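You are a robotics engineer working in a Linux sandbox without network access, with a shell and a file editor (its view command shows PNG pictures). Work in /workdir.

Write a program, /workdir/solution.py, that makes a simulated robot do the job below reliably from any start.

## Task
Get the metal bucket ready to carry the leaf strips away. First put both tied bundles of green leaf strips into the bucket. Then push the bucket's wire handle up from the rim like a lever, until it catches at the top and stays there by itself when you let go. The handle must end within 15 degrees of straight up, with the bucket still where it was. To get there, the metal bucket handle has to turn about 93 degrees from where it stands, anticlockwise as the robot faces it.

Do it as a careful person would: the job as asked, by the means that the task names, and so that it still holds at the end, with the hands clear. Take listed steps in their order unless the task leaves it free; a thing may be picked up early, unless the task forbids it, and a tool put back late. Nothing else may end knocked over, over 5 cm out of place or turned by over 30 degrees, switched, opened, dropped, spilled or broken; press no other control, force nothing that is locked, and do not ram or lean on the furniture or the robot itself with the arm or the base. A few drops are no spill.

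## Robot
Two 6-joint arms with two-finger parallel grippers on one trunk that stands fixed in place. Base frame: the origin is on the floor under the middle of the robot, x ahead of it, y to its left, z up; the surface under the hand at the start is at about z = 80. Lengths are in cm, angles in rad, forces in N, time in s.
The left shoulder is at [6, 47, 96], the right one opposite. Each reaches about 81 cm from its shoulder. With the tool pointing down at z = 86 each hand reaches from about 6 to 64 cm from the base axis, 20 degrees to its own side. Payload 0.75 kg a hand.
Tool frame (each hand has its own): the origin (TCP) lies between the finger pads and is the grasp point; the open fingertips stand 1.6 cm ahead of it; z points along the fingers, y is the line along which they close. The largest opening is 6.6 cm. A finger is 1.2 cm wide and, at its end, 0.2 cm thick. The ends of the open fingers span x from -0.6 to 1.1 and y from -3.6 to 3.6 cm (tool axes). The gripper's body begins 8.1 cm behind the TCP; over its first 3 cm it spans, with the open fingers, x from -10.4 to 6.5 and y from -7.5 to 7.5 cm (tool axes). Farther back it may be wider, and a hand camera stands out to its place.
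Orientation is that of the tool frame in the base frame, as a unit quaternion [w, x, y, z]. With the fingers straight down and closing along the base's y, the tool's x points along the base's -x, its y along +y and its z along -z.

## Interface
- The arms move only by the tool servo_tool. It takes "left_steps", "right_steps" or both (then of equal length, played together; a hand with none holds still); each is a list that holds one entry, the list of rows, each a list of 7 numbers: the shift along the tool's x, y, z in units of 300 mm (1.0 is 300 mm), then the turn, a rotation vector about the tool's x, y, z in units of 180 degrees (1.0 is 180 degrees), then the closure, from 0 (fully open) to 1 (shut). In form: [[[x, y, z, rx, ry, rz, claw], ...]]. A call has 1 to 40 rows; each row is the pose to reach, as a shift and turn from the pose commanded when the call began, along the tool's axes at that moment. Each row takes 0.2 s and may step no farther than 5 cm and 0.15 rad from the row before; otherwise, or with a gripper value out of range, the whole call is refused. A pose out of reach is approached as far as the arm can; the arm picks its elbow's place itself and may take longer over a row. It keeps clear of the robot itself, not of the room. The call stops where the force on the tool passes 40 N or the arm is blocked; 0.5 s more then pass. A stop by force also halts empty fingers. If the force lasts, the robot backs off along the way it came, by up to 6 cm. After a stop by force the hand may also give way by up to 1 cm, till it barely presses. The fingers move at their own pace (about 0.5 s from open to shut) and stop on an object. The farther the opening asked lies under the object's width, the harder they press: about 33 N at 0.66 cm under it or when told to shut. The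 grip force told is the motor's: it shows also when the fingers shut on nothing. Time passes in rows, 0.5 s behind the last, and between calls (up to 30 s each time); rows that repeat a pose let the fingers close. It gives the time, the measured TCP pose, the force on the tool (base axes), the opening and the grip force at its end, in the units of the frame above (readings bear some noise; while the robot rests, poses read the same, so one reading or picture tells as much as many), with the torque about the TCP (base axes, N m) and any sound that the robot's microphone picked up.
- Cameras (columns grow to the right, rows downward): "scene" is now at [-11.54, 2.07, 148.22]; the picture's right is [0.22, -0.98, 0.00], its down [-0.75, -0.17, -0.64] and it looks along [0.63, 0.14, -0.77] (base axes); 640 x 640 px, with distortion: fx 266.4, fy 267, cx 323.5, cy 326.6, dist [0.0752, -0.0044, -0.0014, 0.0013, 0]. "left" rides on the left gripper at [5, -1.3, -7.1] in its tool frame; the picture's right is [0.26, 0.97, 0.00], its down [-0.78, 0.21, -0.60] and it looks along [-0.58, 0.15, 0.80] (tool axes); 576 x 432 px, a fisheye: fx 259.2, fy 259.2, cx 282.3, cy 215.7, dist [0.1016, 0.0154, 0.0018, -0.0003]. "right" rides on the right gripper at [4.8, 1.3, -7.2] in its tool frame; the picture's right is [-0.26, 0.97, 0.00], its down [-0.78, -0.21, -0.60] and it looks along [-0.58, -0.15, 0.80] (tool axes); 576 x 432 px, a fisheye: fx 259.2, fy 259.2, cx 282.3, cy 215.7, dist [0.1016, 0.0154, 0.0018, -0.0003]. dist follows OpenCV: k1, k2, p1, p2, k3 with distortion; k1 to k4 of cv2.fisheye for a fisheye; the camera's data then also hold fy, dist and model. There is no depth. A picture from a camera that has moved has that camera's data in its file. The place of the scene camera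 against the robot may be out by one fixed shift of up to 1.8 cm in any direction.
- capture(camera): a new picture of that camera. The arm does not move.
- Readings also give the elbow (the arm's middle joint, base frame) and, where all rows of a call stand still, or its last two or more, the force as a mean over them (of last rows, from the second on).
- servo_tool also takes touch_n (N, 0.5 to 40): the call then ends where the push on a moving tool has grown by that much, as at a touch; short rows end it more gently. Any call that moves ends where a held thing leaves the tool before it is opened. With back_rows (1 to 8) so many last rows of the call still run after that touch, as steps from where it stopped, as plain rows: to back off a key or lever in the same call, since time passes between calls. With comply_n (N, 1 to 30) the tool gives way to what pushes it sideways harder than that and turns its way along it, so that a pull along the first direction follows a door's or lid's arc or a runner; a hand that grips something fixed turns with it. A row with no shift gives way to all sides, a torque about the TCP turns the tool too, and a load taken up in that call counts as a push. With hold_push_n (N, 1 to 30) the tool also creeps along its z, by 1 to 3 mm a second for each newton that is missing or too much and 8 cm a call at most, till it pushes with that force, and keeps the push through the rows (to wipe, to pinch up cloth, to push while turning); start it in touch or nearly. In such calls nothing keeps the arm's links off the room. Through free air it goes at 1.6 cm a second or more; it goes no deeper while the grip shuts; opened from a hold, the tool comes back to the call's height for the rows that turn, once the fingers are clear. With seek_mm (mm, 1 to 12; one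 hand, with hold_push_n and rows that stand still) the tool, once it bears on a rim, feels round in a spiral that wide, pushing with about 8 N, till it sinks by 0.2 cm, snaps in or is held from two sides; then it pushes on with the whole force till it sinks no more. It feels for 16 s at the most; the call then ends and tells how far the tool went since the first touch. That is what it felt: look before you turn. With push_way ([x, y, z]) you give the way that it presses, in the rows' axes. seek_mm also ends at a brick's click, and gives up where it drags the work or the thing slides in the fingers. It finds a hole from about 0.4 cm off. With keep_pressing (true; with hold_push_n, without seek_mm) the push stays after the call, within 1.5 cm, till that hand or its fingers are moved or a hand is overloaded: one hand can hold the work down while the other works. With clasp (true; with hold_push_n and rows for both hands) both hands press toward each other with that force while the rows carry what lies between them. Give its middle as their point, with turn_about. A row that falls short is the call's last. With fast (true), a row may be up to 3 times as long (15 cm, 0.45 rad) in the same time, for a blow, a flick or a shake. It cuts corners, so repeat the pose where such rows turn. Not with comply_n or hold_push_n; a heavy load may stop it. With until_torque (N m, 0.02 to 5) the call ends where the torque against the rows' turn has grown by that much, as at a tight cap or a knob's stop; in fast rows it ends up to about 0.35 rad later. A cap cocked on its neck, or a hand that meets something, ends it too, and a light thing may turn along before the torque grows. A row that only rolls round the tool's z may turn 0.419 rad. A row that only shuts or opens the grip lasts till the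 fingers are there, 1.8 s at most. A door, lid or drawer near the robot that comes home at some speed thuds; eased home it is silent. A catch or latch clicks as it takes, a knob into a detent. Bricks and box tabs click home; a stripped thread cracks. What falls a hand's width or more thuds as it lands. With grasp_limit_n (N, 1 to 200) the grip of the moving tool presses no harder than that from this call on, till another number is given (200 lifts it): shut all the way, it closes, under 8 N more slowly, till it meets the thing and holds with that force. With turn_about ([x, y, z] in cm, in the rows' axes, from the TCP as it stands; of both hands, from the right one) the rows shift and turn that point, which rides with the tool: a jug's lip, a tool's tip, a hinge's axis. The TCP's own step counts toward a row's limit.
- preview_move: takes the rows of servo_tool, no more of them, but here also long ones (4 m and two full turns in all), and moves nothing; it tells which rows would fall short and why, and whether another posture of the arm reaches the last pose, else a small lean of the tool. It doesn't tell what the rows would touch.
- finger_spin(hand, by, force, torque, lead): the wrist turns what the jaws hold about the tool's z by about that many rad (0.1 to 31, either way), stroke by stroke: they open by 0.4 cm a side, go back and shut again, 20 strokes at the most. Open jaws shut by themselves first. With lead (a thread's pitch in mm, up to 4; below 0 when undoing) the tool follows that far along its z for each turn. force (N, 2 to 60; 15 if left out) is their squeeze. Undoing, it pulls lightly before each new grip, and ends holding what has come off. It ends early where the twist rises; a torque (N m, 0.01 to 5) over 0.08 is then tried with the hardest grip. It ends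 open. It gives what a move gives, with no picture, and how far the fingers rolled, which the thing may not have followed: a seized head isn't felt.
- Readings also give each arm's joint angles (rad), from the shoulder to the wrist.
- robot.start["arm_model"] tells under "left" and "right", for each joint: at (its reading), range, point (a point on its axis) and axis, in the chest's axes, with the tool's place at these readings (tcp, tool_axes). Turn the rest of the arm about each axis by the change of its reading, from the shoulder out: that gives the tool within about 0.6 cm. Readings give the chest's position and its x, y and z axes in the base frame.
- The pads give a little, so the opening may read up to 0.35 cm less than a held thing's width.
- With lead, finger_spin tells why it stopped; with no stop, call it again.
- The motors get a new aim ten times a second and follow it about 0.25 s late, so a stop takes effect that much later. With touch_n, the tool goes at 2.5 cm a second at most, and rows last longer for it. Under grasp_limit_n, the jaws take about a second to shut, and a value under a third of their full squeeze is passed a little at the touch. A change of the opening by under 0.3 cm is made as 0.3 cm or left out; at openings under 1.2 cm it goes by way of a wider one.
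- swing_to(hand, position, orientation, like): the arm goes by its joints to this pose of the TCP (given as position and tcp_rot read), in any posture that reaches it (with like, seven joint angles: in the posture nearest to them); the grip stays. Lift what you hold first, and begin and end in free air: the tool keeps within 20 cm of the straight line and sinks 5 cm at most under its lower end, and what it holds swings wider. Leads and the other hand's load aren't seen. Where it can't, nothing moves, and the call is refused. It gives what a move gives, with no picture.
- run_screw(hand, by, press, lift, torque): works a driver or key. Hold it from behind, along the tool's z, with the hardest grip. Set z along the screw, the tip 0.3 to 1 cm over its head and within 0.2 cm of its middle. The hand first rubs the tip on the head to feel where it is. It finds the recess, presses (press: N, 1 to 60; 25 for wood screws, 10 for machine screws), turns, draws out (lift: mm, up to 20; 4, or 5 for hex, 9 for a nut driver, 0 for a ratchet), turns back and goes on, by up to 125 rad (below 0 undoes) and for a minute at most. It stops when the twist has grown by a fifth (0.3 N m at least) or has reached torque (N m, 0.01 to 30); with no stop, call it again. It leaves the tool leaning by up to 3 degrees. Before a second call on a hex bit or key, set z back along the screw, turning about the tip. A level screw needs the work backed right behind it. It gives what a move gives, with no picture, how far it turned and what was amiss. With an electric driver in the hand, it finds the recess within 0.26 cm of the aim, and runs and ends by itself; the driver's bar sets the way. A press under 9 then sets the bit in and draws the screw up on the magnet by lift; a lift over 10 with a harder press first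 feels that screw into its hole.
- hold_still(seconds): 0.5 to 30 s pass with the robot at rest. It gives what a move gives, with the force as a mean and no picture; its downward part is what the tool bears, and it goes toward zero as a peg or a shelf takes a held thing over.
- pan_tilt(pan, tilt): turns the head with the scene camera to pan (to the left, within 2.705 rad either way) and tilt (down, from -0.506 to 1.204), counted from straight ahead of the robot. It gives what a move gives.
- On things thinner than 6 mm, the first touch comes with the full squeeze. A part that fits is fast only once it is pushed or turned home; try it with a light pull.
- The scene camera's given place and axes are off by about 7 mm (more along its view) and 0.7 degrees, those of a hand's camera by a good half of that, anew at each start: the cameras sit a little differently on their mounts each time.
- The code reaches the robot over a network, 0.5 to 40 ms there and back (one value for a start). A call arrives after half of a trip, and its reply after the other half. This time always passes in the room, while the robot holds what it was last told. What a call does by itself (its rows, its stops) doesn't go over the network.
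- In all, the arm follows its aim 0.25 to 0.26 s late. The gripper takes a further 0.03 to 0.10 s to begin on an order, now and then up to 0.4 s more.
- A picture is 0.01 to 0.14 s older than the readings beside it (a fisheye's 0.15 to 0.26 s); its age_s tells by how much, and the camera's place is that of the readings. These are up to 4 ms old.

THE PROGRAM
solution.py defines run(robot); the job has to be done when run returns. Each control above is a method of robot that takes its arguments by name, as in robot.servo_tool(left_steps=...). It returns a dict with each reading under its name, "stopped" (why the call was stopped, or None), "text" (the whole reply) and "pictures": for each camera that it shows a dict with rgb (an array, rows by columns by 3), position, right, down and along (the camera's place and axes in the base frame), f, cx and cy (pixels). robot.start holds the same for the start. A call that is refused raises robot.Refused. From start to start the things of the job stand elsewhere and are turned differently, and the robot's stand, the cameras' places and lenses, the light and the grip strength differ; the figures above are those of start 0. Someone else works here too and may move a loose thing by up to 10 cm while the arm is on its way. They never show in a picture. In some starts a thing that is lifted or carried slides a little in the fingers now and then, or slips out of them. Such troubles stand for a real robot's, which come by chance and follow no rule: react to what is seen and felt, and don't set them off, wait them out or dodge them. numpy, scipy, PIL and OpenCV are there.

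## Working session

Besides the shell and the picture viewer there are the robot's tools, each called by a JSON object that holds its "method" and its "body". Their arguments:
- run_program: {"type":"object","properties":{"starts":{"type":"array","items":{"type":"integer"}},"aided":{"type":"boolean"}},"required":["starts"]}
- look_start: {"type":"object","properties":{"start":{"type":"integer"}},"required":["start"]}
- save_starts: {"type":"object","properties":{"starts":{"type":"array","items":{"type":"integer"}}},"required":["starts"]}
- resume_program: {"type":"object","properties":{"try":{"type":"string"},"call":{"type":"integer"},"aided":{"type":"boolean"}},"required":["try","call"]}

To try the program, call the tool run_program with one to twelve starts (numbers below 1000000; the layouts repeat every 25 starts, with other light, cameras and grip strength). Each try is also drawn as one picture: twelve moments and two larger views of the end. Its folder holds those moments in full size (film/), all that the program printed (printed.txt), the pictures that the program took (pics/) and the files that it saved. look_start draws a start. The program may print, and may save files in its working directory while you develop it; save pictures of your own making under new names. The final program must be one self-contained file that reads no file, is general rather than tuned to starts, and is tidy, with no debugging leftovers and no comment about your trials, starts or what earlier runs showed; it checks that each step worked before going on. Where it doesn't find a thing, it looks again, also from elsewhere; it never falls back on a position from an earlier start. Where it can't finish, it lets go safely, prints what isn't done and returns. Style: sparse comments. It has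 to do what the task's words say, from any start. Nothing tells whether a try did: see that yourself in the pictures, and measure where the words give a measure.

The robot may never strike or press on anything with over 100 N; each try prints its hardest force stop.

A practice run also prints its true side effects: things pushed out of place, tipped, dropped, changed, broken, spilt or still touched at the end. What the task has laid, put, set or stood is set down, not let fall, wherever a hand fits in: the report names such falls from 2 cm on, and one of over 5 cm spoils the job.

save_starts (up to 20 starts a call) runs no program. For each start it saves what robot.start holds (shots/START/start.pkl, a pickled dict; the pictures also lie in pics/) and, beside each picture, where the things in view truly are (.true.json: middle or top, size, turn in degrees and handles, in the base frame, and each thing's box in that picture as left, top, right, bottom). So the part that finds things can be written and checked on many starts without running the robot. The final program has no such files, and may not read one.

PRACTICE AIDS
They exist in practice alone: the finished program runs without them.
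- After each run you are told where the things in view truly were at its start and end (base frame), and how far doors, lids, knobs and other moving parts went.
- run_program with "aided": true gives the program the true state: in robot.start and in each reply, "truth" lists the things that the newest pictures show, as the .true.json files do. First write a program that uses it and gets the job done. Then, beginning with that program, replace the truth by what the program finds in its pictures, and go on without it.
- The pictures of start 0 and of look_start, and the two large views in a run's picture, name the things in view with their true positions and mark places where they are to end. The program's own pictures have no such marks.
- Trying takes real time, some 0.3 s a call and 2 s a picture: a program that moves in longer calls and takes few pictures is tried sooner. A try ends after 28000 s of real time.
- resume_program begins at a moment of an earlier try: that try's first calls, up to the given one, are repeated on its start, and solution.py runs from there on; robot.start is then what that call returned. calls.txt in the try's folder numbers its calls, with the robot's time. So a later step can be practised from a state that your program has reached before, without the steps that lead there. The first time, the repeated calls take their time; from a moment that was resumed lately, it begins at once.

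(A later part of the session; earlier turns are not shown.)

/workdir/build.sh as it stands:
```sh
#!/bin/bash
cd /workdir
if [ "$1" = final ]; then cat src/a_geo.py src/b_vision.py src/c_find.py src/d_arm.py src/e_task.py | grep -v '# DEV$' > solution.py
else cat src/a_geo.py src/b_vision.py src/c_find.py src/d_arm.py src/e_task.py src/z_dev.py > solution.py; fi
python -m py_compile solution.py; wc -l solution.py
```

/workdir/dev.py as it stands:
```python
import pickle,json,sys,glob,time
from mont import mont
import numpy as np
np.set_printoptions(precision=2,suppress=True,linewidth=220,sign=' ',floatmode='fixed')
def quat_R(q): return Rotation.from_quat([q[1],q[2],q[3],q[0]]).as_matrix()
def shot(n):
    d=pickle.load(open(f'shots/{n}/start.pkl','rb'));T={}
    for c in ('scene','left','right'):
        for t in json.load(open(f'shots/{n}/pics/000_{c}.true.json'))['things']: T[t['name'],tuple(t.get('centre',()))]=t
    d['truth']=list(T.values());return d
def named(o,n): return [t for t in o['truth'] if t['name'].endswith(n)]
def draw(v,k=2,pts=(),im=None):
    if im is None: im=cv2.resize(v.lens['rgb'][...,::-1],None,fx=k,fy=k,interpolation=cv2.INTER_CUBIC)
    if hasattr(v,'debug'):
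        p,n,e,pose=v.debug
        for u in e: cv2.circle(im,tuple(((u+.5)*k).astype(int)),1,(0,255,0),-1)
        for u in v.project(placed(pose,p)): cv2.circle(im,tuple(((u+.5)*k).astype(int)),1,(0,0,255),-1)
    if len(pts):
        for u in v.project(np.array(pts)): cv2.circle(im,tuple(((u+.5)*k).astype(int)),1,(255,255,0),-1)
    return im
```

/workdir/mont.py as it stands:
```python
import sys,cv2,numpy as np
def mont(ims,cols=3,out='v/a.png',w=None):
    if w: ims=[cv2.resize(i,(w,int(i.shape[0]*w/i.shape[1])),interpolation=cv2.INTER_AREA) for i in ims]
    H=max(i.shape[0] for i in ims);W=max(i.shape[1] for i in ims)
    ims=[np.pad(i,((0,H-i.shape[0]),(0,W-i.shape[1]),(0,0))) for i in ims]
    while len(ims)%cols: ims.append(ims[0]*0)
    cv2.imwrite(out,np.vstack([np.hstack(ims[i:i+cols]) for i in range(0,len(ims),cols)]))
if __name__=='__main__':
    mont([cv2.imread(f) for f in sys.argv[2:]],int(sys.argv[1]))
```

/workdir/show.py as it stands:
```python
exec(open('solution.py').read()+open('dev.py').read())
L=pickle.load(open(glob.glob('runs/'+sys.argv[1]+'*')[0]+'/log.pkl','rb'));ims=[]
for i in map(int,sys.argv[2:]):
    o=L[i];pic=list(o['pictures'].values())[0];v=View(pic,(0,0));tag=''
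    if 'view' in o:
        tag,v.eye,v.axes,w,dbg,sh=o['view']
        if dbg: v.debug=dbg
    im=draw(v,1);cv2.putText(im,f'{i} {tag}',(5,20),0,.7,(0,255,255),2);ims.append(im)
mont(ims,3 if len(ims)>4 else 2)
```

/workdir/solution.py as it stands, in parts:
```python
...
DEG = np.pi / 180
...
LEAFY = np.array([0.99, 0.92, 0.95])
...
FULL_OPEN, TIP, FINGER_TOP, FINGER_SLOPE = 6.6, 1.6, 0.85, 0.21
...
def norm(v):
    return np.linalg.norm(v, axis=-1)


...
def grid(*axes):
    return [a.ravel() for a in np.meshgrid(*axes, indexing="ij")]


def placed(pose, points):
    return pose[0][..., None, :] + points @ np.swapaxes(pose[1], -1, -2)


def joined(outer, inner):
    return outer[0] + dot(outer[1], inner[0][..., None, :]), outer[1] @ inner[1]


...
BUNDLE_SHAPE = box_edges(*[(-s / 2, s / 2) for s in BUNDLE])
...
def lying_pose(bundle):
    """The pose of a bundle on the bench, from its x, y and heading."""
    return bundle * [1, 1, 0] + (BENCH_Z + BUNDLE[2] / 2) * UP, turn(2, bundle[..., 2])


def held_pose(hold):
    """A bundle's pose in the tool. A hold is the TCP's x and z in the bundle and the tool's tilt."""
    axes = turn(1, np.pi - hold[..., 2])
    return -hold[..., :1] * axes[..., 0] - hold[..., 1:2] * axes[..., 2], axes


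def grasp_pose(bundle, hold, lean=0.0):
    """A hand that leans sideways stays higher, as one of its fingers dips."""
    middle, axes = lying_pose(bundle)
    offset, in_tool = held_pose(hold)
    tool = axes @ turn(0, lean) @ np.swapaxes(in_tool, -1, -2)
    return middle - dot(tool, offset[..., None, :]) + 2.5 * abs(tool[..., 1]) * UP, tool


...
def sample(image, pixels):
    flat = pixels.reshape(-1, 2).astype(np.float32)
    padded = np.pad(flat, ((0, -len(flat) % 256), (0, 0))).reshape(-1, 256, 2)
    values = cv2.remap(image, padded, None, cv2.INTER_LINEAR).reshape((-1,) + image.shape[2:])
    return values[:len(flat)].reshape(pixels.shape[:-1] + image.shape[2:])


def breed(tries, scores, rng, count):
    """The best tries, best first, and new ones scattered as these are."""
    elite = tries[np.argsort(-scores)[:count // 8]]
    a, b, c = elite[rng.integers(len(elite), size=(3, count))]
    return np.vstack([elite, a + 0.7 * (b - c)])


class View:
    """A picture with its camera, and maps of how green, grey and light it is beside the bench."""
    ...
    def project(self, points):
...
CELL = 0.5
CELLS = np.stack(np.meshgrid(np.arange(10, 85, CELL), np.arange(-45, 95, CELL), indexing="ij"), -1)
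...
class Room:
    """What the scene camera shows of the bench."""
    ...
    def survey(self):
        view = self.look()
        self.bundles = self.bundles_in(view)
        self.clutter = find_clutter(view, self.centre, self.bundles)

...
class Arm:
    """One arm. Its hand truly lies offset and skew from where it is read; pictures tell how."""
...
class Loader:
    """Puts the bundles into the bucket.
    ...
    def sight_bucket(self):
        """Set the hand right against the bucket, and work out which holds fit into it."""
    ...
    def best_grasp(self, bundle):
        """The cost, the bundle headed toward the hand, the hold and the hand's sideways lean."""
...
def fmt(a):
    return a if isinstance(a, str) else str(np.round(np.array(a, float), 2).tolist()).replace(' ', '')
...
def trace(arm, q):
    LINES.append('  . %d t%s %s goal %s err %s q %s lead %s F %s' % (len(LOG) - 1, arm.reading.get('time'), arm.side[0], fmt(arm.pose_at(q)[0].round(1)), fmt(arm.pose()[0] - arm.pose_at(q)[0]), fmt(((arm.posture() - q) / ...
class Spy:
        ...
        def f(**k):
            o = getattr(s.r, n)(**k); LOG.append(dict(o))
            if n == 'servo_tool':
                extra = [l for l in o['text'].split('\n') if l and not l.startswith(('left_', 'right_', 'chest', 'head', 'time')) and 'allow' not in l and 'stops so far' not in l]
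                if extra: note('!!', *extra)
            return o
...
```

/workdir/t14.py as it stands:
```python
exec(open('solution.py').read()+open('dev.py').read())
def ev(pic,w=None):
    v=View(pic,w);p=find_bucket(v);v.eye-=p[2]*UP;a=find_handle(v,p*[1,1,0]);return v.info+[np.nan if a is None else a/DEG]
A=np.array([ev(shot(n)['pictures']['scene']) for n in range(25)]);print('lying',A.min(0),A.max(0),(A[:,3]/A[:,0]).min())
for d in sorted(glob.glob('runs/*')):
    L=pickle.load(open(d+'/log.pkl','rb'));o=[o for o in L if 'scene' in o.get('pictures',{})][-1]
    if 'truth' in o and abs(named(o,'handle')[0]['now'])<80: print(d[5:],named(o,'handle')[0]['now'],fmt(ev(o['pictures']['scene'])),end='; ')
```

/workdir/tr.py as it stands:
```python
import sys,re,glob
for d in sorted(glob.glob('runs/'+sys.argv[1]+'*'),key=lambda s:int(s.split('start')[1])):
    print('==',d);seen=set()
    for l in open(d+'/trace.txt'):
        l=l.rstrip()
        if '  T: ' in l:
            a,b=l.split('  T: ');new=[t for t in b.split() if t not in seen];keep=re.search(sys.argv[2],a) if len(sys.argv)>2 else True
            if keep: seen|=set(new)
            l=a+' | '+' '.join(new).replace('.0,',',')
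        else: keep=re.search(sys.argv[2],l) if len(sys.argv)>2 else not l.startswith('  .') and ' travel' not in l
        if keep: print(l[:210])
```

```bash
cd /workdir && cat > t15.py <<'E'
exec(open('solution.py').read()+open('dev.py').read())
def view_of(o):
    tag,eye,axes,w,dbg,sh=o['view'];v=View(list(o['pictures'].values())[0],w);v.eye,v.axes,v.shown=eye,axes,sh.astype(np.float32);return v
def find_hold2(view, tool, before, green_behind):
    def silhouettes(x):
        shapes = BUNDLE_SHAPE * (LEAFY + x[:, None, 3:] * [0, 1, 0])
        for pixels in view.project(placed(joined(tool, held_pose(x)), shapes)):
            hull = cv2.convexHull((pixels * 16 / 3).astype(np.int32))
            yield cv2.fillConvexPoly(np.zeros(gain.shape, np.uint8), hull, 1, shift=4) > 0
    gain = (((view.maps[..., 0] - 0.35) * 5).clip(-1, 1) * view.shown)[::3, ::3].copy()
    before=np.r_[before,0]
    if green_behind:
        gain = np.minimum(gain, next(silhouettes(before[None])))
    rng, spread = np.random.default_rng(0), np.array([1.2, 1e-6, 15 * DEG,.06])
    tries = before + spread * rng.normal(size=(1200, 4))
    tries[300:, 2] += rng.uniform(-90 * DEG, 150 * DEG, 900)
    for _ in range(6):
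        scores = [gain[mask].sum() for mask in silhouettes(tries)]
        tries = breed(tries, scores - W * np.log1p(((tries - before) / spread) ** 2).sum(1), rng, 240)
    return tries[0,:3]
W=float(sys.argv[1])
for d in sys.argv[2:]:
    L=pickle.load(open(f'runs/{d}/log.pkl','rb'));last=-9;h=[0,0];s=''
    for i,o in enumerate(L):
        if 'hold' in o:
            tool,before=o['hold'];v=view_of(o);first=tool[0][2]<92 and i-last>4;last=i
            if first: h=[before,before];s+='\n'+d+' %d'%i;n=0
            n+=1
            if n>5: continue
            h=[f(v,tool,b,False) for f,b in zip((find_hold,find_hold2),h)]
            t=min(named(o,'bundle'),key=lambda t:norm(t['centre']-tool[0]))
            if n in (1,5):
                s+=' || T%d'%min(t['tilt'],180-t['tilt'])
                for x in h:
                    P=joined(tool,held_pose(x));s+=' | %s i%.0f dz%.1f'%(fmt((x/[1,1,DEG]).round(1)),np.degrees(np.arcsin(abs(P[1][2,0]))),placed(P,BUNDLE_SHAPE)[:,2].min()-t['foot_top_z'][0])
    print(s,end='')
E
python t15.py 25 008_start0 008_start1 009_start14 009_start17 009_start3
```

```text
008_start0 21 || T19 | [6.3,1.3,42.4] i17 dz0.1 | [6.3,1.1,35.9] i11 dz1.8 || T90 | [6.6,1.3,46.2] i83 dz-0.1 | [6.5,1.1,45.9] i83 dz-0.0
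008_start0 58 || T2 | [6.2,1.0,15.5] i5 dz-0.2 | [6.0,1.0,3.1] i17 dz-0.6 || T86 | [6.3,1.0,28.7] i83 dz-0.1 | [6.3,1.0,22.0] i79 dz-0.3
008_start1 19 || T1 | [5.5,1.1,17.5] i2 dz-0.5 | [5.5,0.9,14.2] i5 dz-0.4 || T67 | [5.4,1.6,18.5] i68 dz0.1 | [5.7,0.9,17.9] i68 dz0.1
008_start1 62 || T1 | [3.2,1.8,25.4] i9 dz-3.0 | [3.8,0.9,29.0] i13 dz-2.9
008_start1 74 || T1 | [5.5,1.1,35.1] i6 dz-1.2 | [5.5,1.0,33.2] i4 dz-0.6 || T74 | [6.2,1.2,32.3] i76 dz0.3 | [6.3,1.0,31.9] i76 dz0.2
009_start14 12 || T1 | [6.3,1.9,26.5] i2 dz-1.4 | [6.5,0.9,28.5] i4 dz-1.0
009_start14 24 || T1 | [-1.3,1.0,8.7] i6 dz-1.0 | [-1.3,1.0,8.9] i6 dz-1.0
009_start14 41 || T11 | [6.7,2.1,44.8] i9 dz-1.2 | [6.8,0.8,49.2] i14 dz-1.0 || T78 | [6.8,2.2,47.9] i76 dz0.1 | [6.9,0.8,55.1] i69 dz0.1
009_start14 89 || T5 | [6.7,1.8,39.2] i5 dz-1.9 | [6.8,1.0,39.4] i5 dz-1.1 || T84 | [7.3,1.9,44.6] i79 dz0.1 | [7.4,1.0,48.5] i75 dz0.1
009_start17 12 || T0 | [6.0,1.3,31.2] i1 dz-0.7 | [6.2,0.9,29.6] i1 dz-0.1 || T70 | [6.0,1.5,30.1] i68 dz0.1 | [6.2,0.9,30.7] i68 dz0.1
009_start17 51 || T4 | [-0.2,1.7,12.7] i3 dz-1.3 | [0.5,1.1,14.4] i1 dz-0.4
009_start17 68 || T3 | [6.1,0.9,35.0] i4 dz-1.2 | [6.0,0.8,31.8] i1 dz-0.4 || T72 | [6.2,1.0,36.5] i73 dz-0.0 | [6.3,0.8,34.5] i72 dz-0.0
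009_start3 12 || T1 | [6.1,0.9,31.2] i1 dz-0.4 | [6.0,0.9,26.6] i4 dz-0.3 || T76 | [6.0,1.2,29.5] i73 dz-0.3 | [6.2,0.9,28.2] i72 dz-0.3
009_start3 175 || T5 | [6.4,1.3,36.2] i6 dz-1.6 | [6.4,1.3,32.4] i2 dz-0.7 || T73 | [6.4,1.4,33.4] i73 dz-0.4 | [6.4,1.3,30.9] i71 dz-0.3
```

```bash
cd /workdir && sed -i "s#glob.glob('runs/\*')#glob.glob('runs/00[789]*')+glob.glob('runs/01*')#; /^A=np/d" t14.py && python t14.py; ./build.sh
```

```text
007_start0 -3.1 [0.23,-3.0,0.0,0.02,0.01,-3.0]; 008_start0 -2.5 [0.24,-2.5,0.0,0.01,0.01,-2.5]; 008_start1 -4.9 [0.17,-3.5,-1.0,0.01,0.0,-3.5]; 009_start14 8.4 [0.21,8.5,-1.0,0.01,0.0,8.5]; 009_start17 -1.3 [0.14,-1.0,1.0,0.01,0.01,-1.0]; 009_start3 -5.3 [0.19,-3.0,-1.0,0.01,0.0,-3.0]; 010_start12 -1.1 [0.14,-0.5,0.0,0.01,0.0,-0.5]; 010_start14 1.2 [0.2,1.5,0.0,0.02,0.0,1.5]; 010_start20 1.8 [0.21,2.5,-1.0,0.02,0.01,2.5]; 010_start4 3.1 [0.18,3.5,0.0,0.0,0.01,3.5]; 010_start7 -4.4 [0.15,-4.5,1.0,0.02,0.0,-4.5]; 010_start9 1.8 [0.22,3.0,0.0,0.01,0.0,3.0]; 1167 solution.py
```

{"method": "run_program", "body": {"starts": [3,14,16,22,12,2], "aided": true}}

```text
start 3: the program ran to its end; ended at 189 s after 107 calls; force stops 0; side effects: fresh strip bundle was let fall 4 cm into its place; picture: runs/011_start3/film.png
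truly, at the start (base frame, cm): fresh strip bundle middle [34.6, 33.5, 81.3], turned 105.0 degrees; metal bucket middle [36.0, -2.0, 93.0], turned 0.0 degrees; fresh strip bundle middle [46.0, 27.8, 81.3], turned -98.0 degrees; metal bucket handle middle [36.0, -11.3, 103.5], turned to 93.0 degrees (shut 93.0, open -93.0); leaf trimming middle [54.0, -48.5, 80.2], turned 25.0 degrees; part of a fresh leaf strip middle [52.2, -32.3, 80.4], turned to -3.8 degrees (shut 0.0, open 45.0); part of a fresh leaf strip middle [52.1, -30.9, 80.2], turned to -3.8 degrees (shut 0.0, open 45.0)
truly, at the end (base frame, cm): fresh strip bundle middle [35.8, -3.2, 81.7], turned -94.0 degrees; metal bucket middle [36.0, -1.9, 93.0], turned 0.0 degrees; fresh strip bundle middle [36.0, -5.7, 84.3], turned -172.0 degrees; metal bucket handle middle [36.0, -0.7, 113.2], turned to -7.1 degrees (shut 93.0, open -93.0); leaf trimming middle [54.0, -48.5, 80.2], turned 25.0 degrees; part of a fresh leaf strip middle [52.2, -32.3, 80.4], turned to -3.8 degrees (shut 0.0, open 45.0); cabbage seedling middle [58.8, 37.8, 86.5], turned 0.0 degrees
truly, parts that move: metal bucket handle turns from 93 (shut) to -93 (open) degrees: 93 at the start, -7.1 to 93 on the way, -7.1 at the end; part of a fresh leaf strip turns from 0 (shut) to 45 (open) degrees: -3.8 at the start, -3.8 to -3.8 on the way, -3.8 at the end; part of a fresh leaf strip turns from 0 (shut) to 45 (open) degrees: -3.8 at the start, -3.8 to -3.8 on the way, -3.8 at the end; left bench drawer slides from 0 (shut) to 320 (open) mm: 0 at the start, 0 to 0 on the way, 0 at the end; part of a fresh leaf strip turns from 0 (shut) to 45 (open) degrees: 3.8 at the start, 3.8 to 3.8 on the way, 3.8 at the end; part of a fresh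 leaf strip turns from 0 (shut) to 45 (open) degrees: 3.7 at the start, 3.7 to 3.7 on the way, 3.7 at the end; part of a fresh leaf strip turns from 0 (shut) to 45 (open) degrees: -0 at the start, -0 to -0 on the way, -0 at the end; part of a fresh leaf strip turns from 0 (shut) to 45 (open) degrees: 0 at the start, 0 to 0 on the way, 0 at the end
Done: both bundles are in the bucket and its handle stands upright.

start 14: the program ran to its end; ended at 158 s after 85 calls; force stops 0; side effects: bench bundle was dropped, not set down; fresh strip bundle was let fall 6 cm into its place; picture: runs/011_start14/film.png
truly, at the start (base frame, cm): fresh strip bundle middle [38.8, 31.1, 81.3], turned 174.0 degrees; metal bucket middle [41.0, -12.0, 93.0], turned 0.0 degrees; fresh strip bundle middle [42.9, 12.6, 81.3], turned -174.0 degrees; metal bucket handle middle [41.0, -21.3, 103.5], turned to 93.0 degrees (shut 93.0, open -93.0); part of a fresh leaf strip middle [57.2, -42.3, 80.4], turned to -3.8 degrees (shut 0.0, open 45.0)
truly, at the end (base frame, cm): fresh strip bundle middle [42.2, -13.2, 81.7], turned -111.0 degrees; metal bucket middle [41.0, -12.0, 93.0], turned 0.0 degrees; fresh strip bundle middle [44.1, -15.7, 84.0], turned 43.0 degrees; metal bucket handle middle [41.0, -12.1, 113.3], turned to 0.9 degrees (shut 93.0, open -93.0); part of a fresh leaf strip middle [57.2, -42.3, 80.4], turned to -3.8 degrees (shut 0.0, open 45.0)
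truly, parts that move: metal bucket handle turns from 93 (shut) to -93 (open) degrees: 93 at the start, 0.9 to 93 on the way, 0.9 at the end; part of a fresh leaf strip turns from 0 (shut) to 45 (open) degrees: -3.8 at the start, -3.8 to -3.8 on the way, -3.8 at the end; left bench drawer slides from 0 (shut) to 320 (open) mm: 0 at the start, 0 to 0 on the way, 0 at the end; part of a fresh leaf strip turns from 0 (shut) to 45 (open) degrees: 0 at the start, 0 to 0 on the way, 0 at the end; part of a fresh leaf strip turns from 0 (shut) to 45 (open) degrees: -3.8 at the start, -3.8 to -3.8 on the way, -3.8 at the end; part of a fresh leaf strip turns from 0 (shut) to 45 (open) degrees: 0 at the start, 0 to 0 on the way, 0 at the end; part of a fresh leaf strip turns from 0 (shut) to 45 (open) degrees: 0 at the start, 0 to 0 on the way, 0 at the end; part of a fresh leaf strip turns from 0 (shut) to 45 (open) degrees: 0 at the start, 0 to 0 on the way, 0 at the end
Done: both bundles are in the bucket and its handle stands upright.

start 16: the program ran to its end; ended at 176 s after 103 calls; force stops 0; side effects: none; picture: runs/011_start16/film.png
truly, at the start (base frame, cm): fresh strip bundle middle [28.9, 46.2, 81.3], turned 11.0 degrees; metal bucket middle [36.0, 3.0, 93.0], turned 0.0 degrees; fresh strip bundle middle [35.1, 24.4, 81.3], turned 20.0 degrees; metal bucket handle middle [36.0, -6.3, 103.5], turned to 93.0 degrees (shut 93.0, open -93.0); leaf trimming middle [54.0, -43.5, 80.2], turned 25.0 degrees; cabbage seedling middle [58.8, 42.8, 86.5], turned 0.0 degrees
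truly, at the end (base frame, cm): fresh strip bundle middle [38.6, 2.1, 81.7], turned 71.0 degrees; metal bucket middle [36.2, 3.3, 93.0], turned 0.0 degrees; fresh strip bundle middle [34.6, 0.7, 83.9], turned -10.0 degrees; metal bucket handle middle [36.1, 3.9, 113.3], turned to -3.7 degrees (shut 93.0, open -93.0); leaf trimming middle [54.0, -43.5, 80.2], turned 25.0 degrees; cabbage seedling middle [58.8, 42.8, 86.5], turned 0.0 degrees
truly, parts that move: metal bucket handle turns from 93 (shut) to -93 (open) degrees: 93 at the start, -3.7 to 93 on the way, -3.7 at the end; left bench drawer slides from 0 (shut) to 320 (open) mm: 0 at the start, 0 to 0 on the way, 0 at the end; part of a fresh leaf strip turns from 0 (shut) to 45 (open) degrees: 3.8 at the start, 3.8 to 3.8 on the way, 3.8 at the end; part of a fresh leaf strip turns from 0 (shut) to 45 (open) degrees: 3.7 at the start, 3.7 to 3.7 on the way, 3.7 at the end; part of a fresh leaf strip turns from 0 (shut) to 45 (open) degrees: 3.2 at the start, 3.2 to 3.2 on the way, 3.2 at the end; part of a fresh leaf strip turns from 0 (shut) to 45 (open) degrees: -0 at the start, -0 to -0 on the way, -0 at the end; part of a fresh leaf strip turns from 0 (shut) to 45 (open) degrees: -0 at the start, -0 to -0 on the way, -0 at the end; part of a fresh leaf strip turns from 0 (shut) to 45 (open) degrees: 0 at the start, 0 to 0 on the way, 0 at the end
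Done: both bundles are in the bucket and its handle stands upright.

start 22: the program ran to its end; ended at 172 s after 98 calls; force stops 0; side effects: bench seedling tipped; bench seedling was pushed out of place; bench seedling was pushed out of place; bench seedling was pushed out of place; picture: runs/011_start22/film.png
truly, at the start (base frame, cm): fresh strip bundle middle [31.5, 42.6, 81.3], turned 104.0 degrees; metal bucket middle [36.0, -2.0, 93.0], turned 0.0 degrees; fresh strip bundle middle [47.2, 28.5, 81.3], turned -90.0 degrees; metal bucket handle middle [36.0, -11.3, 103.5], turned to 93.0 degrees (shut 93.0, open -93.0); leaf trimming middle [54.0, -48.5, 80.2], turned 25.0 degrees; part of a fresh leaf strip middle [52.2, -32.3, 80.4], turned to -3.8 degrees (shut 0.0, open 45.0); cabbage seedling middle [58.8, 37.8, 86.5], turned 0.0 degrees; part of a fresh leaf strip middle [52.1, -30.9, 80.2], turned to -3.8 degrees (shut 0.0, open 45.0)
truly, at the end (base frame, cm): fresh strip bundle middle [36.8, -4.0, 81.7], turned 50.0 degrees; metal bucket middle [35.9, -1.9, 93.0], turned -1.0 degrees; fresh strip bundle middle [36.2, -5.3, 84.3], turned -4.0 degrees; metal bucket handle middle [35.8, -2.7, 113.2], turned to 4.6 degrees (shut 93.0, open -93.0); leaf trimming middle [54.0, -48.5, 80.2], turned 25.0 degrees; part of a fresh leaf strip middle [52.2, -32.3, 80.4], turned to -3.8 degrees (shut 0.0, open 45.0)
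truly, parts that move: metal bucket handle turns from 93 (shut) to -93 (open) degrees: 93 at the start, 4.6 to 93 on the way, 4.6 at the end; part of a fresh leaf strip turns from 0 (shut) to 45 (open) degrees: -3.8 at the start, -3.8 to -3.8 on the way, -3.8 at the end; part of a fresh leaf strip turns from 0 (shut) to 45 (open) degrees: -3.8 at the start, -3.8 to -3.8 on the way, -3.8 at the end; left bench drawer slides from 0 (shut) to 320 (open) mm: 0 at the start, 0 to 0 on the way, 0 at the end; part of a fresh leaf strip turns from 0 (shut) to 45 (open) degrees: 3.8 at the start, 3.8 to 3.8 on the way, 3.8 at the end; part of a fresh leaf strip turns from 0 (shut) to 45 (open) degrees: 3.7 at the start, 3.7 to 3.7 on the way, 3.7 at the end; part of a fresh leaf strip turns from 0 (shut) to 45 (open) degrees: 3.2 at the start, 3.2 to 3.2 on the way, 3.2 at the end; part of a fresh leaf strip turns from 0 (shut) to 45 (open) degrees: -0 at the start, -0 to -0 on the way, -0 at the end
Done: both bundles are in the bucket and its handle stands upright.

start 12: the program ran to its end; ended at 408 s after 132 calls; force stops 0; side effects: bench bundle was dropped, not set down; fresh strip bundle was let fall 5 cm into its place; picture: runs/011_start12/film.png
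truly, at the start (base frame, cm): fresh strip bundle middle [47.2, 33.3, 81.3], turned -16.0 degrees; metal bucket middle [46.0, -2.0, 93.0], turned 0.0 degrees; fresh strip bundle middle [41.7, 23.0, 81.3], turned -170.0 degrees; metal bucket handle middle [46.0, -11.3, 103.5], turned to 93.0 degrees (shut 93.0, open -93.0)
truly, at the end (base frame, cm): fresh strip bundle middle [48.8, -2.8, 81.7], turned 90.0 degrees; metal bucket middle [46.0, -2.0, 93.0], turned 0.0 degrees; fresh strip bundle middle [44.8, -3.5, 83.7], turned 16.0 degrees; metal bucket handle middle [46.0, -11.3, 103.5], turned to 93.0 degrees (shut 93.0, open -93.0)
truly, parts that move: metal bucket handle turns from 93 (shut) to -93 (open) degrees: 93 at the start, 93 to 93 on the way, 93 at the end; left bench drawer slides from 0 (shut) to 320 (open) mm: 0 at the start, 0 to 0 on the way, 0 at the end; part of a fresh leaf strip turns from 0 (shut) to 45 (open) degrees: -0 at the start, -0 to -0 on the way, -0 at the end; part of a fresh leaf strip turns from 0 (shut) to 45 (open) degrees: -0 at the start, -0 to -0 on the way, -0 at the end; part of a fresh leaf strip turns from 0 (shut) to 45 (open) degrees: 0 at the start, 0 to 0 on the way, 0 at the end; part of a fresh leaf strip turns from 0 (shut) to 45 (open) degrees: 0 at the start, 0 to 0 on the way, 0 at the end; part of a fresh leaf strip turns from 0 (shut) to 45 (open) degrees: 0 at the start, 0 to 0 on the way, 0 at the end; part of a fresh leaf strip turns from 0 (shut) to 45 (open) degrees: 0 at the start, 0 to 0 on the way, 0 at the end
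Setback: a pose was out of reach
Setback: there is no clear way for the arm
Setback: there is no clear way for the arm
Setback: there is no clear way for the arm
Setback: there is no clear way for the arm
Setback: there is no clear way for the arm
Setback: there is no clear way for the arm
Setback: there is no clear way for the arm
Setback: there is no clear way for the arm
Setback: there is no clear way for the arm
Setback: there is no clear way for the arm
Setback: there is no clear way for the arm
Setback: there is no clear way for the arm
Setback: there is no clear way for the arm
Setback: there is no clear way for the arm
Setback: there is no clear way for the arm
Setback: there is no clear way for the arm
Not done: the bundles are not both in the bucket, and the handle has not been raised.

start 2: the program ran to its end; ended at 165 s after 95 calls; force stops 0; side effects: none; picture: runs/011_start2/film.png
truly, at the start (base frame, cm): fresh strip bundle middle [36.7, 32.1, 81.3], turned -150.0 degrees; metal bucket middle [36.0, -2.0, 93.0], turned 0.0 degrees; fresh strip bundle middle [42.1, 16.6, 81.3], turned -174.0 degrees; metal bucket handle middle [36.0, -11.3, 103.5], turned to 93.0 degrees (shut 93.0, open -93.0); leaf trimming middle [54.0, -48.5, 80.2], turned 25.0 degrees; part of a fresh leaf strip middle [52.2, -32.3, 80.4], turned to -3.8 degrees (shut 0.0, open 45.0); cabbage seedling middle [58.8, 37.8, 86.5], turned 0.0 degrees; part of a fresh leaf strip middle [52.1, -30.9, 80.2], turned to -3.8 degrees (shut 0.0, open 45.0)
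truly, at the end (base frame, cm): fresh strip bundle middle [39.3, -2.6, 81.7], turned -95.0 degrees; metal bucket middle [36.0, -1.9, 93.0], turned 0.0 degrees; fresh strip bundle middle [34.9, -4.2, 83.7], turned -174.0 degrees; metal bucket handle middle [36.0, -1.3, 113.3], turned to -3.9 degrees (shut 93.0, open -93.0); leaf trimming middle [54.0, -48.5, 80.2], turned 25.0 degrees; part of a fresh leaf strip middle [52.2, -32.3, 80.4], turned to -3.8 degrees (shut 0.0, open 45.0); part of a fresh leaf strip middle [52.1, -30.9, 80.2], turned to -3.8 degrees (shut 0.0, open 45.0)
truly, parts that move: metal bucket handle turns from 93 (shut) to -93 (open) degrees: 93 at the start, -3.9 to 93 on the way, -3.9 at the end; part of a fresh leaf strip turns from 0 (shut) to 45 (open) degrees: -3.8 at the start, -3.8 to -3.8 on the way, -3.8 at the end; part of a fresh leaf strip turns from 0 (shut) to 45 (open) degrees: -3.8 at the start, -3.8 to -3.8 on the way, -3.8 at the end; left bench drawer slides from 0 (shut) to 320 (open) mm: 0 at the start, 0 to 0 on the way, 0 at the end; middle bench drawer slides from 0 (shut) to 320 (open) mm: 0 at the start, 0 to 0 on the way, 0 at the end; part of a fresh leaf strip turns from 0 (shut) to 45 (open) degrees: 3.8 at the start, 3.8 to 3.8 on the way, 3.8 at the end; part of a fresh leaf strip turns from 0 (shut) to 45 (open) degrees: 3.7 at the start, 3.7 to 3.7 on the way, 3.7 at the end; part of a fresh leaf strip turns from 0 (shut) to 45 (open) degrees: 3.2 at the start, 3.2 to 3.2 on the way, 3.2 at the end
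Done: both bundles are in the bucket and its handle stands upright.
```

```bash
cd /workdir && cat > bk.py <<'E'
exec(open('solution.py').read()+open('dev.py').read())
for d in sys.argv[1:]:
    L=pickle.load(open(f'runs/{d}/log.pkl','rb'));print(d)
    for i,o in enumerate(L):
        if 'view' in o and o['view'][0]=='touch':
            for j in (i,i+1,i+2):
                rd=next(k for k in L[j::-1] if 'left_position' in k);K=np.array(named(L[0],'bucket')[0]['centre'])*[1,1,0]
                print(' ',j,fmt((rd['left_position']-K).round(1)),rd['left_width'],*['%s y%d t%d f%.1f'%(fmt((t['centre']-K).round(1)),t['yaw'],t['tilt'],t['foot_top_z'][0]) for t in named(L[j],'bundle')],[l for l in L[j]['text'].split('\n') if 'thud' in l or 'sound' in l])
E
python bk.py 011_start3 011_start14 011_start12 011_start2; python tr.py 011_start12 'PRINT|!!|travel|inside' | tail -34 | head -9 | cut -c1-200; grep -B3 -A3 '!!' runs/011_start12/trace.txt | cut -c1-170 | head
```

```text
011_start3
  31 [3.3,-4.2,92.5] 3.14 [3.4,-1.7,87.9] y-98 t57 f80.3 [10.0,29.8,81.3] y-98 t0 f80.0 []
  32 [3.1,-4.0,91.2] 5.35 [-1.0,-1.4,82.2] y-110 t90 f80.4 [10.0,29.8,81.3] y-98 t0 f80.0 []
  33 [1.0,-1.1,125.0] 5.35 [-1.0,-1.4,82.2] y-110 t90 f80.4 [10.0,29.8,81.3] y-98 t0 f80.0 []
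  79 [3.4,-4.4,92.5] 3.14 [-0.2,-1.3,81.7] y-94 t180 f80.4 [-0.5,-4.3,88.1] y165 t54 f80.8 []
  80 [3.3,-4.4,92.3] 5.35 [-0.3,-1.3,81.7] y-94 t180 f80.4 [-0.1,-3.9,84.3] y-172 t0 f83.0 []
  81 [1.1,-1.3,124.0] 5.35 [-0.3,-1.3,81.7] y-94 t180 f80.4 [-0.1,-3.9,84.3] y-172 t0 f83.0 []
011_start14
  27 [0.9,-2.0,93.8] 3.19 [1.9,0.4,88.0] y-101 t54 f80.6 [1.9,24.6,81.3] y-174 t0 f80.0 []
  28 [0.8,-2.0,93.3] 5.39 [1.4,-1.4,81.7] y-110 t0 f80.4 [1.9,24.6,81.3] y-174 t0 f80.0 []
  29 [-0.6,0.7,122.0] 5.39 [1.4,-1.4,81.7] y-110 t0 f80.4 [1.9,24.6,81.3] y-174 t0 f80.0 []
  57 [2.1,-3.5,97.9] 3.16 [1.4,-1.4,81.7] y-110 t0 f80.4 [1.1,-4.8,91.1] y3 t74 f82.9 []
  58 [2.0,-3.5,97.9] 5.38 [1.2,-1.2,81.7] y-111 t0 f80.4 [3.1,-3.8,84.0] y43 t27 f80.4 []
  59 [-1.5,1.7,123.8] 5.38 [1.2,-1.2,81.7] y-111 t0 f80.4 [3.1,-3.8,84.0] y43 t27 f80.4 []
011_start12
  31 [2.9,-3.3,91.6] 3.18 [2.9,0.0,87.0] y91 t45 f80.4 [-4.3,25.0,81.3] y-170 t0 f80.0 []
  32 [2.9,-3.2,91.6] 5.38 [2.8,-0.8,81.7] y90 t0 f80.4 [-4.3,25.0,81.3] y-170 t0 f80.0 []
  33 [0.1,-0.3,124.5] 5.38 [2.8,-0.8,81.7] y90 t0 f80.4 [-4.3,25.0,81.3] y-170 t0 f80.0 []
  65 [3.0,-2.9,92.5] 3.14 [2.8,-0.8,81.7] y90 t0 f80.4 [-0.5,-2.8,87.5] y-12 t51 f80.3 []
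  66 [2.9,-2.9,92.2] 5.35 [2.8,-0.8,81.7] y90 t0 f80.4 [-1.2,-1.5,83.7] y16 t15 f80.4 []
  67 [-0.9,0.8,121.2] 5.35 [2.8,-0.8,81.7] y90 t0 f80.4 [-1.2,-1.5,83.7] y16 t15 f80.4 []
011_start2
  34 [3.0,-4.7,90.5] 3.16 [3.6,-0.6,86.9] y-92 t44 f80.3 [6.1,18.6,81.3] y-174 t0 f80.0 []
  35 [3.0,-4.7,90.5] 5.37 [3.3,-0.7,81.7] y-95 t0 f80.4 [6.1,18.6,81.3] y-174 t0 f80.0 []
  36 [1.9,-3.3,123.2] 5.37 [3.3,-0.7,81.7] y-95 t0 f80.4 [6.1,18.6,81.3] y-174 t0 f80.0 []
  67 [3.3,-4.5,92.4] 3.2 [3.3,-0.7,81.7] y-95 t0 f80.4 [0.3,-3.7,87.5] y163 t52 f80.3 []
  68 [3.3,-4.5,92.3] 5.37 [3.3,-0.7,81.7] y-95 t0 f80.4 [-1.1,-2.3,83.7] y-174 t15 f80.4 []
  69 [0.7,-1.3,124.7] 5.37 [3.3,-0.7,81.7] y-95 t0 f80.4 [-1.1,-2.3,83.7] y-174 t15 f80.4 []
107 left travel 1.0 lack 0.0 gap 0.0
107 PRINT Setback: there is no clear way for the arm
107 left travel 120.0 lack 0.0 gap 5.97
109 left travel 1.0 lack 0.0 gap 5.24
111 inside 1.38 0.78 | 
111 left travel 1.0 lack 0.0 gap 0.0
111 PRINT Setback: there is no clear way for the arm
111 left travel 120.0 lack 0.0 gap 5.88
113 left travel 1.0 lack 0.0 gap 5.25
  . 63 t101.9 l goal [49.4,-3.4,92.2] err [0.44,-0.1,1.12] q [0.2,-0.5,-0.6,-0.1,-0.4,-0.3] lead [-1.4,-0.0] F [21.1,-23.3,10.1]
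  . 64 t103.0 l goal [49.4,-3.4,91.5] err [0.54,-0.05,1.25] q [0.3,-0.6,-0.7,0.0,-0.3,-0.4] lead [-1.4,-0.0] F [7.9,-7.0,11.1]
65 touch [0.54,-0.05,-1.32]  T: b[48.8,-2.8,81.7,90.0,0.0,80.4] K[46.0,-2.0,93.0,0.0,0.0,80.0] b[45.5,-4.8,87.5,-12.0,51.0,80.3] H93.0
66 !! left hand out of reach, approached as far as the arm can: row 1 (row 1: the arm can't take that pose from this posture; short by 0.0 cm and 0.052 rad)
  . 67 t108.8 l goal [46.5,0.1,124.9] err [-0.45,0.15,-3.32] q [-0.1,-4.6,13.6,-0.8,-8.0,0.4] lead [-1.4,-0.0] F [1.3,-2.9,-3.5]
67 PRINT Setback: a pose was out of reach
67 left travel 1.0 lack 0.0 gap 11.61
```

```bash
cd /workdir
cat > dz.py <<'E'
exec(open('solution.py').read()+open('dev.py').read())
for d in sorted(glob.glob('runs/'+sys.argv[1]+'*')):
    L=pickle.load(open(d+'/log.pkl','rb'));s=d[5:];T=open(d+'/trace.txt').read().split('\n')
    for i,o in enumerate(L):
        if 'hold' in o: last=i
        if 'view' in o and o['view'][0]=='touch':
            tool=L[last]['hold'][0];h=np.array(eval([l for l in T if l.startswith('%d hold'%last)][0].split()[3]))*[1,1,DEG]
            t=min(named(L[last],'bundle'),key=lambda t:norm(t['centre']-tool[0]));t2=min(named(o,'bundle'),key=lambda t:norm(t['centre']-tool[0]));P=joined(tool,held_pose(h))
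            K=np.array(named(L[i+2],'bucket')[0]['centre'])-named(L[0],'bucket')[0]['centre']
            s+=' | t%.0f i%.0f/%d dz%.1f > over%s i%d f%.1f c%.1f K%.1f F%.0f'%(h[2]/DEG,np.degrees(np.arcsin(abs(P[1][2,0]))),t['tilt'],placed(P,BUNDLE_SHAPE)[:,2].min()-t['foot_top_z'][0],eval([l for l in T if l.startswith('%d touch'%i)][0].split()[2])[2],t2['tilt'],t2['foot_top_z'][0],t2['centre'][2]-81.7,norm(K),max(norm(np.array(k['left_force'])) for k in L[last-5:i+2] if 'left_force' in k))
    print(s)
E
python dz.py 011; python tr.py 011_start22 'grasp|PRINT|set down|way in|bundles|travel|hold ' | tail -22 | cut -c1-150 | head -14; python - <<'E'
import pickle
L=pickle.load(open('/workdir/runs/011_start22/log.pkl','rb'));seen=set()
for i,o in enumerate(L):
    for t in o.get('truth',[]):
        if 'seedling' in t['name'] or 'tray' in t['name']:
            k=(t['name'],tuple(round(c) for c in t['centre']))
            if k not in seen and len(seen)<16: seen.add(k);print(i,t['name'],t['centre'],t.get('size'))
E
```

```text
011_start12 | t19 i51/57 dz-0.0 > over-1.0 i45 f80.4 c5.3 K0.0 F34 | t32 i60/63 dz-0.2 > over-1.32 i51 f80.3 c5.8 K0.0 F35
011_start14 | t19 i50/52 dz-0.5 > over-0.17 i54 f80.6 c6.3 K0.0 F23 | t39 i69/73 dz-0.2 > over2.23 i74 f82.9 c9.4 K0.0 F31
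011_start16 | t23 i55/58 dz-0.5 > over-1.47 i48 f80.3 c5.5 K0.0 F19 | t20 i52/56 dz-0.1 > over-1.56 i46 f80.3 c5.4 K0.0 F24
011_start2 | t16 i51/58 dz0.1 > over-1.38 i44 f80.3 c5.2 K0.0 F24 | t23 i52/55 dz-0.5 > over-1.01 i52 f80.3 c5.8 K0.0 F26
011_start22 | t29 i58/63 dz-0.3 > over-0.81 i57 f80.3 c6.1 K0.0 F25 | t25 i55/63 dz0.5 > over-0.91 i53 f80.4 c6.0 K0.1 F27
011_start3 | t29 i56/61 dz-0.2 > over-0.91 i57 f80.3 c6.2 K0.0 F16 | t32 i59/53 dz-1.4 > over-1.02 i54 f80.8 c6.4 K0.0 F24
34 left travel 1.0 lack 0.0 gap 13.33
36 bundles [46.0,28.0,-90.0]
36 grasp 3.56 [46.0,28.0] 90.0 6.0 35.0 -10.0
36 left travel 1.0 lack 0.0 gap 3.42
38 grasp 5.23 [48.37,26.93] 271.96 6.6 25.0 -5.0
38 left travel 120.0 lack 0.0 gap 1.83
50 hold [7.14,0.84,25.0] [7.19,0.84,25.52] 3.2 | b[36.8,-4.1,81.7,50,0,80.4] K[36,-2.1,93,0,0,80.0] b[46.5,28.8,87.2,-92,2,85.7]
50 way in 2.21 [6.0,35.0]
50 left travel 120.0 lack 0.0 gap 1.0
52 hold [7.19,0.84,25.52] [7.03,0.86,23.46] 3.2 | b[41.1,25.3,109,-70,42,102.7]
54 hold [7.03,0.86,23.46] [7.16,0.9,24.52] 3.2 | b[38,13,117.2,-59,66,109.2]
56 hold [7.16,0.9,24.52] [7.11,0.94,24.02] 3.2 | b[33.5,-5.2,118.4,16,81,110.1]
59 hold [7.11,0.94,24.02] [7.15,0.94,23.93] 3.2 | b[33.6,-5.1,107.5,-16,68,99.4]
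61 hold [7.15,0.94,23.93] [7.17,0.9,24.82] 3.2 | b[34.5,-6.5,98.3,-21,63,90.4]
0 cabbage seedling [58.8, 37.8, 86.5] [5.0, 8.2, 12.5]
4 cabbage seedling [57.5, 29.0, 86.3] [5.1, 9.3, 12.1]
4 cabbage seedling [67.5, 37.6, 85.6] [5.4, 7.0, 10.6]
4 seedling tray [66.5, 33.5, 82.5] [32.0, 24.0, 5.0]
4 cabbage seedling [65.6, 27.9, 86.0] [7.0, 5.5, 11.4]
4 cabbage seedling [75.3, 37.6, 85.2] [8.0, 8.9, 9.7]
4 cabbage seedling [75.5, 30.0, 85.9] [5.8, 7.3, 11.1]
37 small black tray [75.0, 63.0, 82.5] [32.0, 24.0, 5.0]
41 cabbage seedling [57.4, 29.0, 86.3] [5.1, 9.3, 12.1]
41 cabbage seedling [75.4, 29.9, 85.9] [5.8, 7.3, 11.1]
42 cabbage seedling [58.5, 37.8, 86.8] [5.0, 8.2, 12.5]
42 cabbage seedling [65.3, 27.8, 86.5] [7.0, 5.5, 11.4]
42 seedling tray [66.4, 33.4, 83.1] [32.0, 24.0, 5.0]
42 cabbage seedling [67.3, 37.5, 86.2] [5.4, 7.0, 10.6]
42 cabbage seedling [75.2, 29.7, 86.8] [5.8, 7.3, 11.1]
42 cabbage seedling [75.1, 37.4, 86.1] [8.0, 8.9, 9.7]
```

```bash
cd /workdir && python show.py 011_start22 38 40; cat > t16.py <<'E'
exec(open('solution.py').read()+open('dev.py').read())
class Fake:
    def __init__(s,n): s.start=shot(n)
    def capture(s,camera): return s.start
P=np.array([[-16,12],[-16,8],[-16,0],[-16,-8],[-16,-12],[-12,-12],[-4,-12],[-12,12]])+[30.5,35.5];A=[];E=[]
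for n in range(25):
    r=Fake(n);room=Room(r);room.survey();K=np.r_[named(r.start,'bucket')[0]['centre'][:2],0]
    A.append(sample(room.clutter,((P+room.centre[:2]-CELLS[0,0])/CELL)[:,::-1]))
    for t in named(r.start,'bundle'):
        c=t['centre']-K;b=min(room.bundles,key=lambda b:norm((b-room.centre-c)[:2]));pts=placed(lying_pose(np.r_[c[:2],t['yaw']*DEG]),BUNDLE_SHAPE)[:,:2]
        g=norm((abs(pts-[30.5,35.5])-[16,12]).clip(0)).min();e=(b-room.centre-c)[:2]
        if g<4.5 or norm(e)>1: E.append('%d gap%.1f err%s'%(n,g,fmt(e.round(1))))
A=np.array(A);print(A.min(0),np.median(A,0),A.max(0),sep='\n');print(*E,sep='; ')
E
python t16.py
```

```text
[ 2.89  2.02  1.89  2.58  4.52  2.03  1.27 -1.49]
[ 4.39  3.73  3.70  3.70  5.41  2.63  2.18  0.70]
[ 5.83  5.44  5.13  5.44  6.69  3.78  2.89  1.95]
1 gap1.7 err[-0.4,-0.2]; 2 gap2.4 err[-0.6,0.3]; 3 gap1.6 err[-0.4,-0.1]; 4 gap3.3 err[-0.8,0.1]; 4 gap3.0 err[-0.8,-0.1]; 6 gap8.7 err[-1.0,0.4]; 8 gap2.5 err[-0.6,-0.2]; 10 gap12.2 err[-1.1,-0.7]; 10 gap7.0 err[-1.1,-0.5]; 14 gap4.5 err[-0.7,-0.3]; 17 gap2.7 err[0.2,0.3]; 17 gap4.2 err[-0.2,-0.0]; 18 gap2.8 err[-0.5,-0.1]; 19 gap1.5 err[-1.4,-0.3]; 19 gap18.1 err[-1.0,-0.5]; 22 gap1.5 err[-0.5,0.4]
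```

View /workdir/v/a.png

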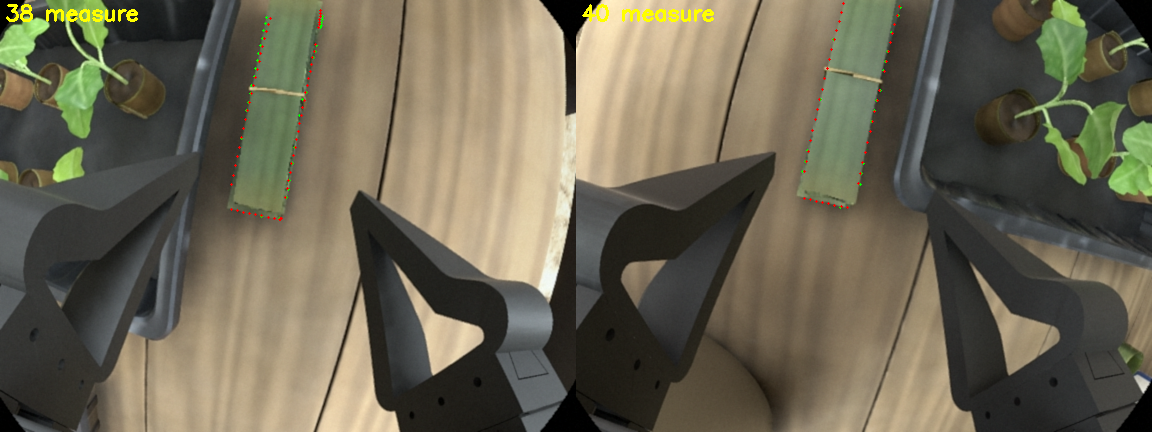

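```bash
cd /workdir && cat > t17.py <<'E'
exec(open('solution.py').read()+open('dev.py').read())
class Fake:
    def __init__(s,n): s.start=shot(n)
    def capture(s,camera): return s.start
def fine(opening):
    back, rim, outer, side = grid(np.linspace(0, 1, 10), [-1, 1], [0, 1], [-1, 1])
    return np.c_[0.25 - 0.4 * back + rim * (0.7 + 2.2 * back),side * (opening / 2 + outer * (0.3 + 2.8 * back)), TIP - 6.8 * back]
for n in range(25):
    r=Fake(n);room=Room(r);K=room.centre=np.r_[named(r.start,'bucket')[0]['centre'][:2],0];arm=Arm(r,room,'left')
    d=abs(CELLS-K[:2]-[30.5,35.5])-[16,12];room.clutter=(norm(d.clip(0))+d.max(-1).clip(None,0)+2).astype(np.float32)
    B=[np.r_[t['centre'][:2],t['yaw']*DEG] for t in named(r.start,'bundle')];B.sort(key=lambda b:-norm(b[:2]-K[:2]))
    L=Loader(arm);L.hover=lambda *a:0;arm.align=lambda o:True;L.sight_bucket();s=f'{n:2d}';show=False
    for i,b in enumerate(B):
        room.bundles=B[i+1:];c,b,h,l=L.best_grasp(b);P=placed(grasp_pose(b,h,l),fine(6.6));P=P[P[:,2]<85.3]
        d=abs(P[:,:2]-K[:2]-[30.5,35.5])-[16,12];g=(norm(d.clip(0))+d.max(-1).clip(None,0)).min();show|=g<2.5 or c>2
        s+=f' | {c:.1f} y{b[2]/DEG:.0f} a{h[0]} t{h[2]/DEG:.0f} l{l/DEG:.0f} lip{g:.1f}'
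    if show: print(s)
E
python t17.py; python - <<'E'
import pickle,glob,numpy as np
for d in sorted(glob.glob('/workdir/runs/00[6789]*')+glob.glob('/workdir/runs/011*')):
    L=pickle.load(open(d+'/log.pkl','rb'));S=[]
    for o in L:
        for t in o.get('truth',[]):
            if t['name'].endswith('bucket') and not S: K=np.array(t['centre'][:2])
        for t in o.get('truth',[]):
            if t['name'].endswith('bundle') and t['centre'][2]<81.5:
                c=(t['centre'][:2]-K).round(1)
                if all(np.hypot(*(c-s[:2]))>2 for s in S): S.append([*c.tolist(),t['yaw']])
    if len(S)>2: print(d[14:],S)
E
```

```text
 1 | 1.3 y161 a6.0 t20 l5 lip16.6 | 4.0 y10 a3.0 t15 l5 lip1.5
 2 | 0.8 y-150 a6.0 t20 l0 lip15.5 | 4.1 y6 a3.0 t15 l-5 lip2.6
 3 | 0.2 y105 a6.0 t30 l0 lip12.3 | 6.5 y-98 a3.0 t15 l10 lip0.5
15 | 0.9 y190 a6.0 t20 l0 lip22.1 | 2.8 y12 a6.0 t20 l5 lip6.3
16 | 1.0 y11 a6.0 t20 l-5 lip11.6 | 3.3 y20 a3.0 t15 l-5 lip9.3
17 | 0.2 y113 a6.0 t30 l0 lip4.9 | 3.1 y28 a0.0 t15 l-5 lip8.7
22 | 0.2 y284 a6.0 t30 l0 lip10.1 | 6.0 y-90 a6.0 t20 l-5 lip-2.1
006_start14 [[-2.2, 43.1, 174.0], [1.9, 24.6, -174.0], [-4.9, 38.4, 176.0]]
008_start0 [[-4.9, 39.6, -129.0], [-0.4, 25.3, 173.0], [-2.0, 39.7, -127.0], [3.1, 39.9, -126.0]]
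008_start1 [[1.0, 43.7, 161.0], [8.1, 18.6, -170.0], [3.7, 39.4, 161.0], [6.3, 35.2, 160.0], [15.0, 22.8, 169.0]]
009_start14 [[-2.2, 43.1, 174.0], [1.9, 24.6, -174.0], [-6.0, 41.1, -176.0], [2.5, 51.7, -160.0]]
009_start17 [[7.0, 36.9, 113.0], [2.4, 21.7, -152.0], [-0.7, 31.5, -126.0]]
011_start16 [[-7.1, 43.2, 11.0], [-0.9, 21.4, 20.0], [-0.7, 40.6, 11.0], [1.6, 39.7, 11.0]]
011_start3 [[-1.4, 35.5, 105.0], [10.0, 29.8, -98.0], [2.2, 35.6, -97.0]]
```

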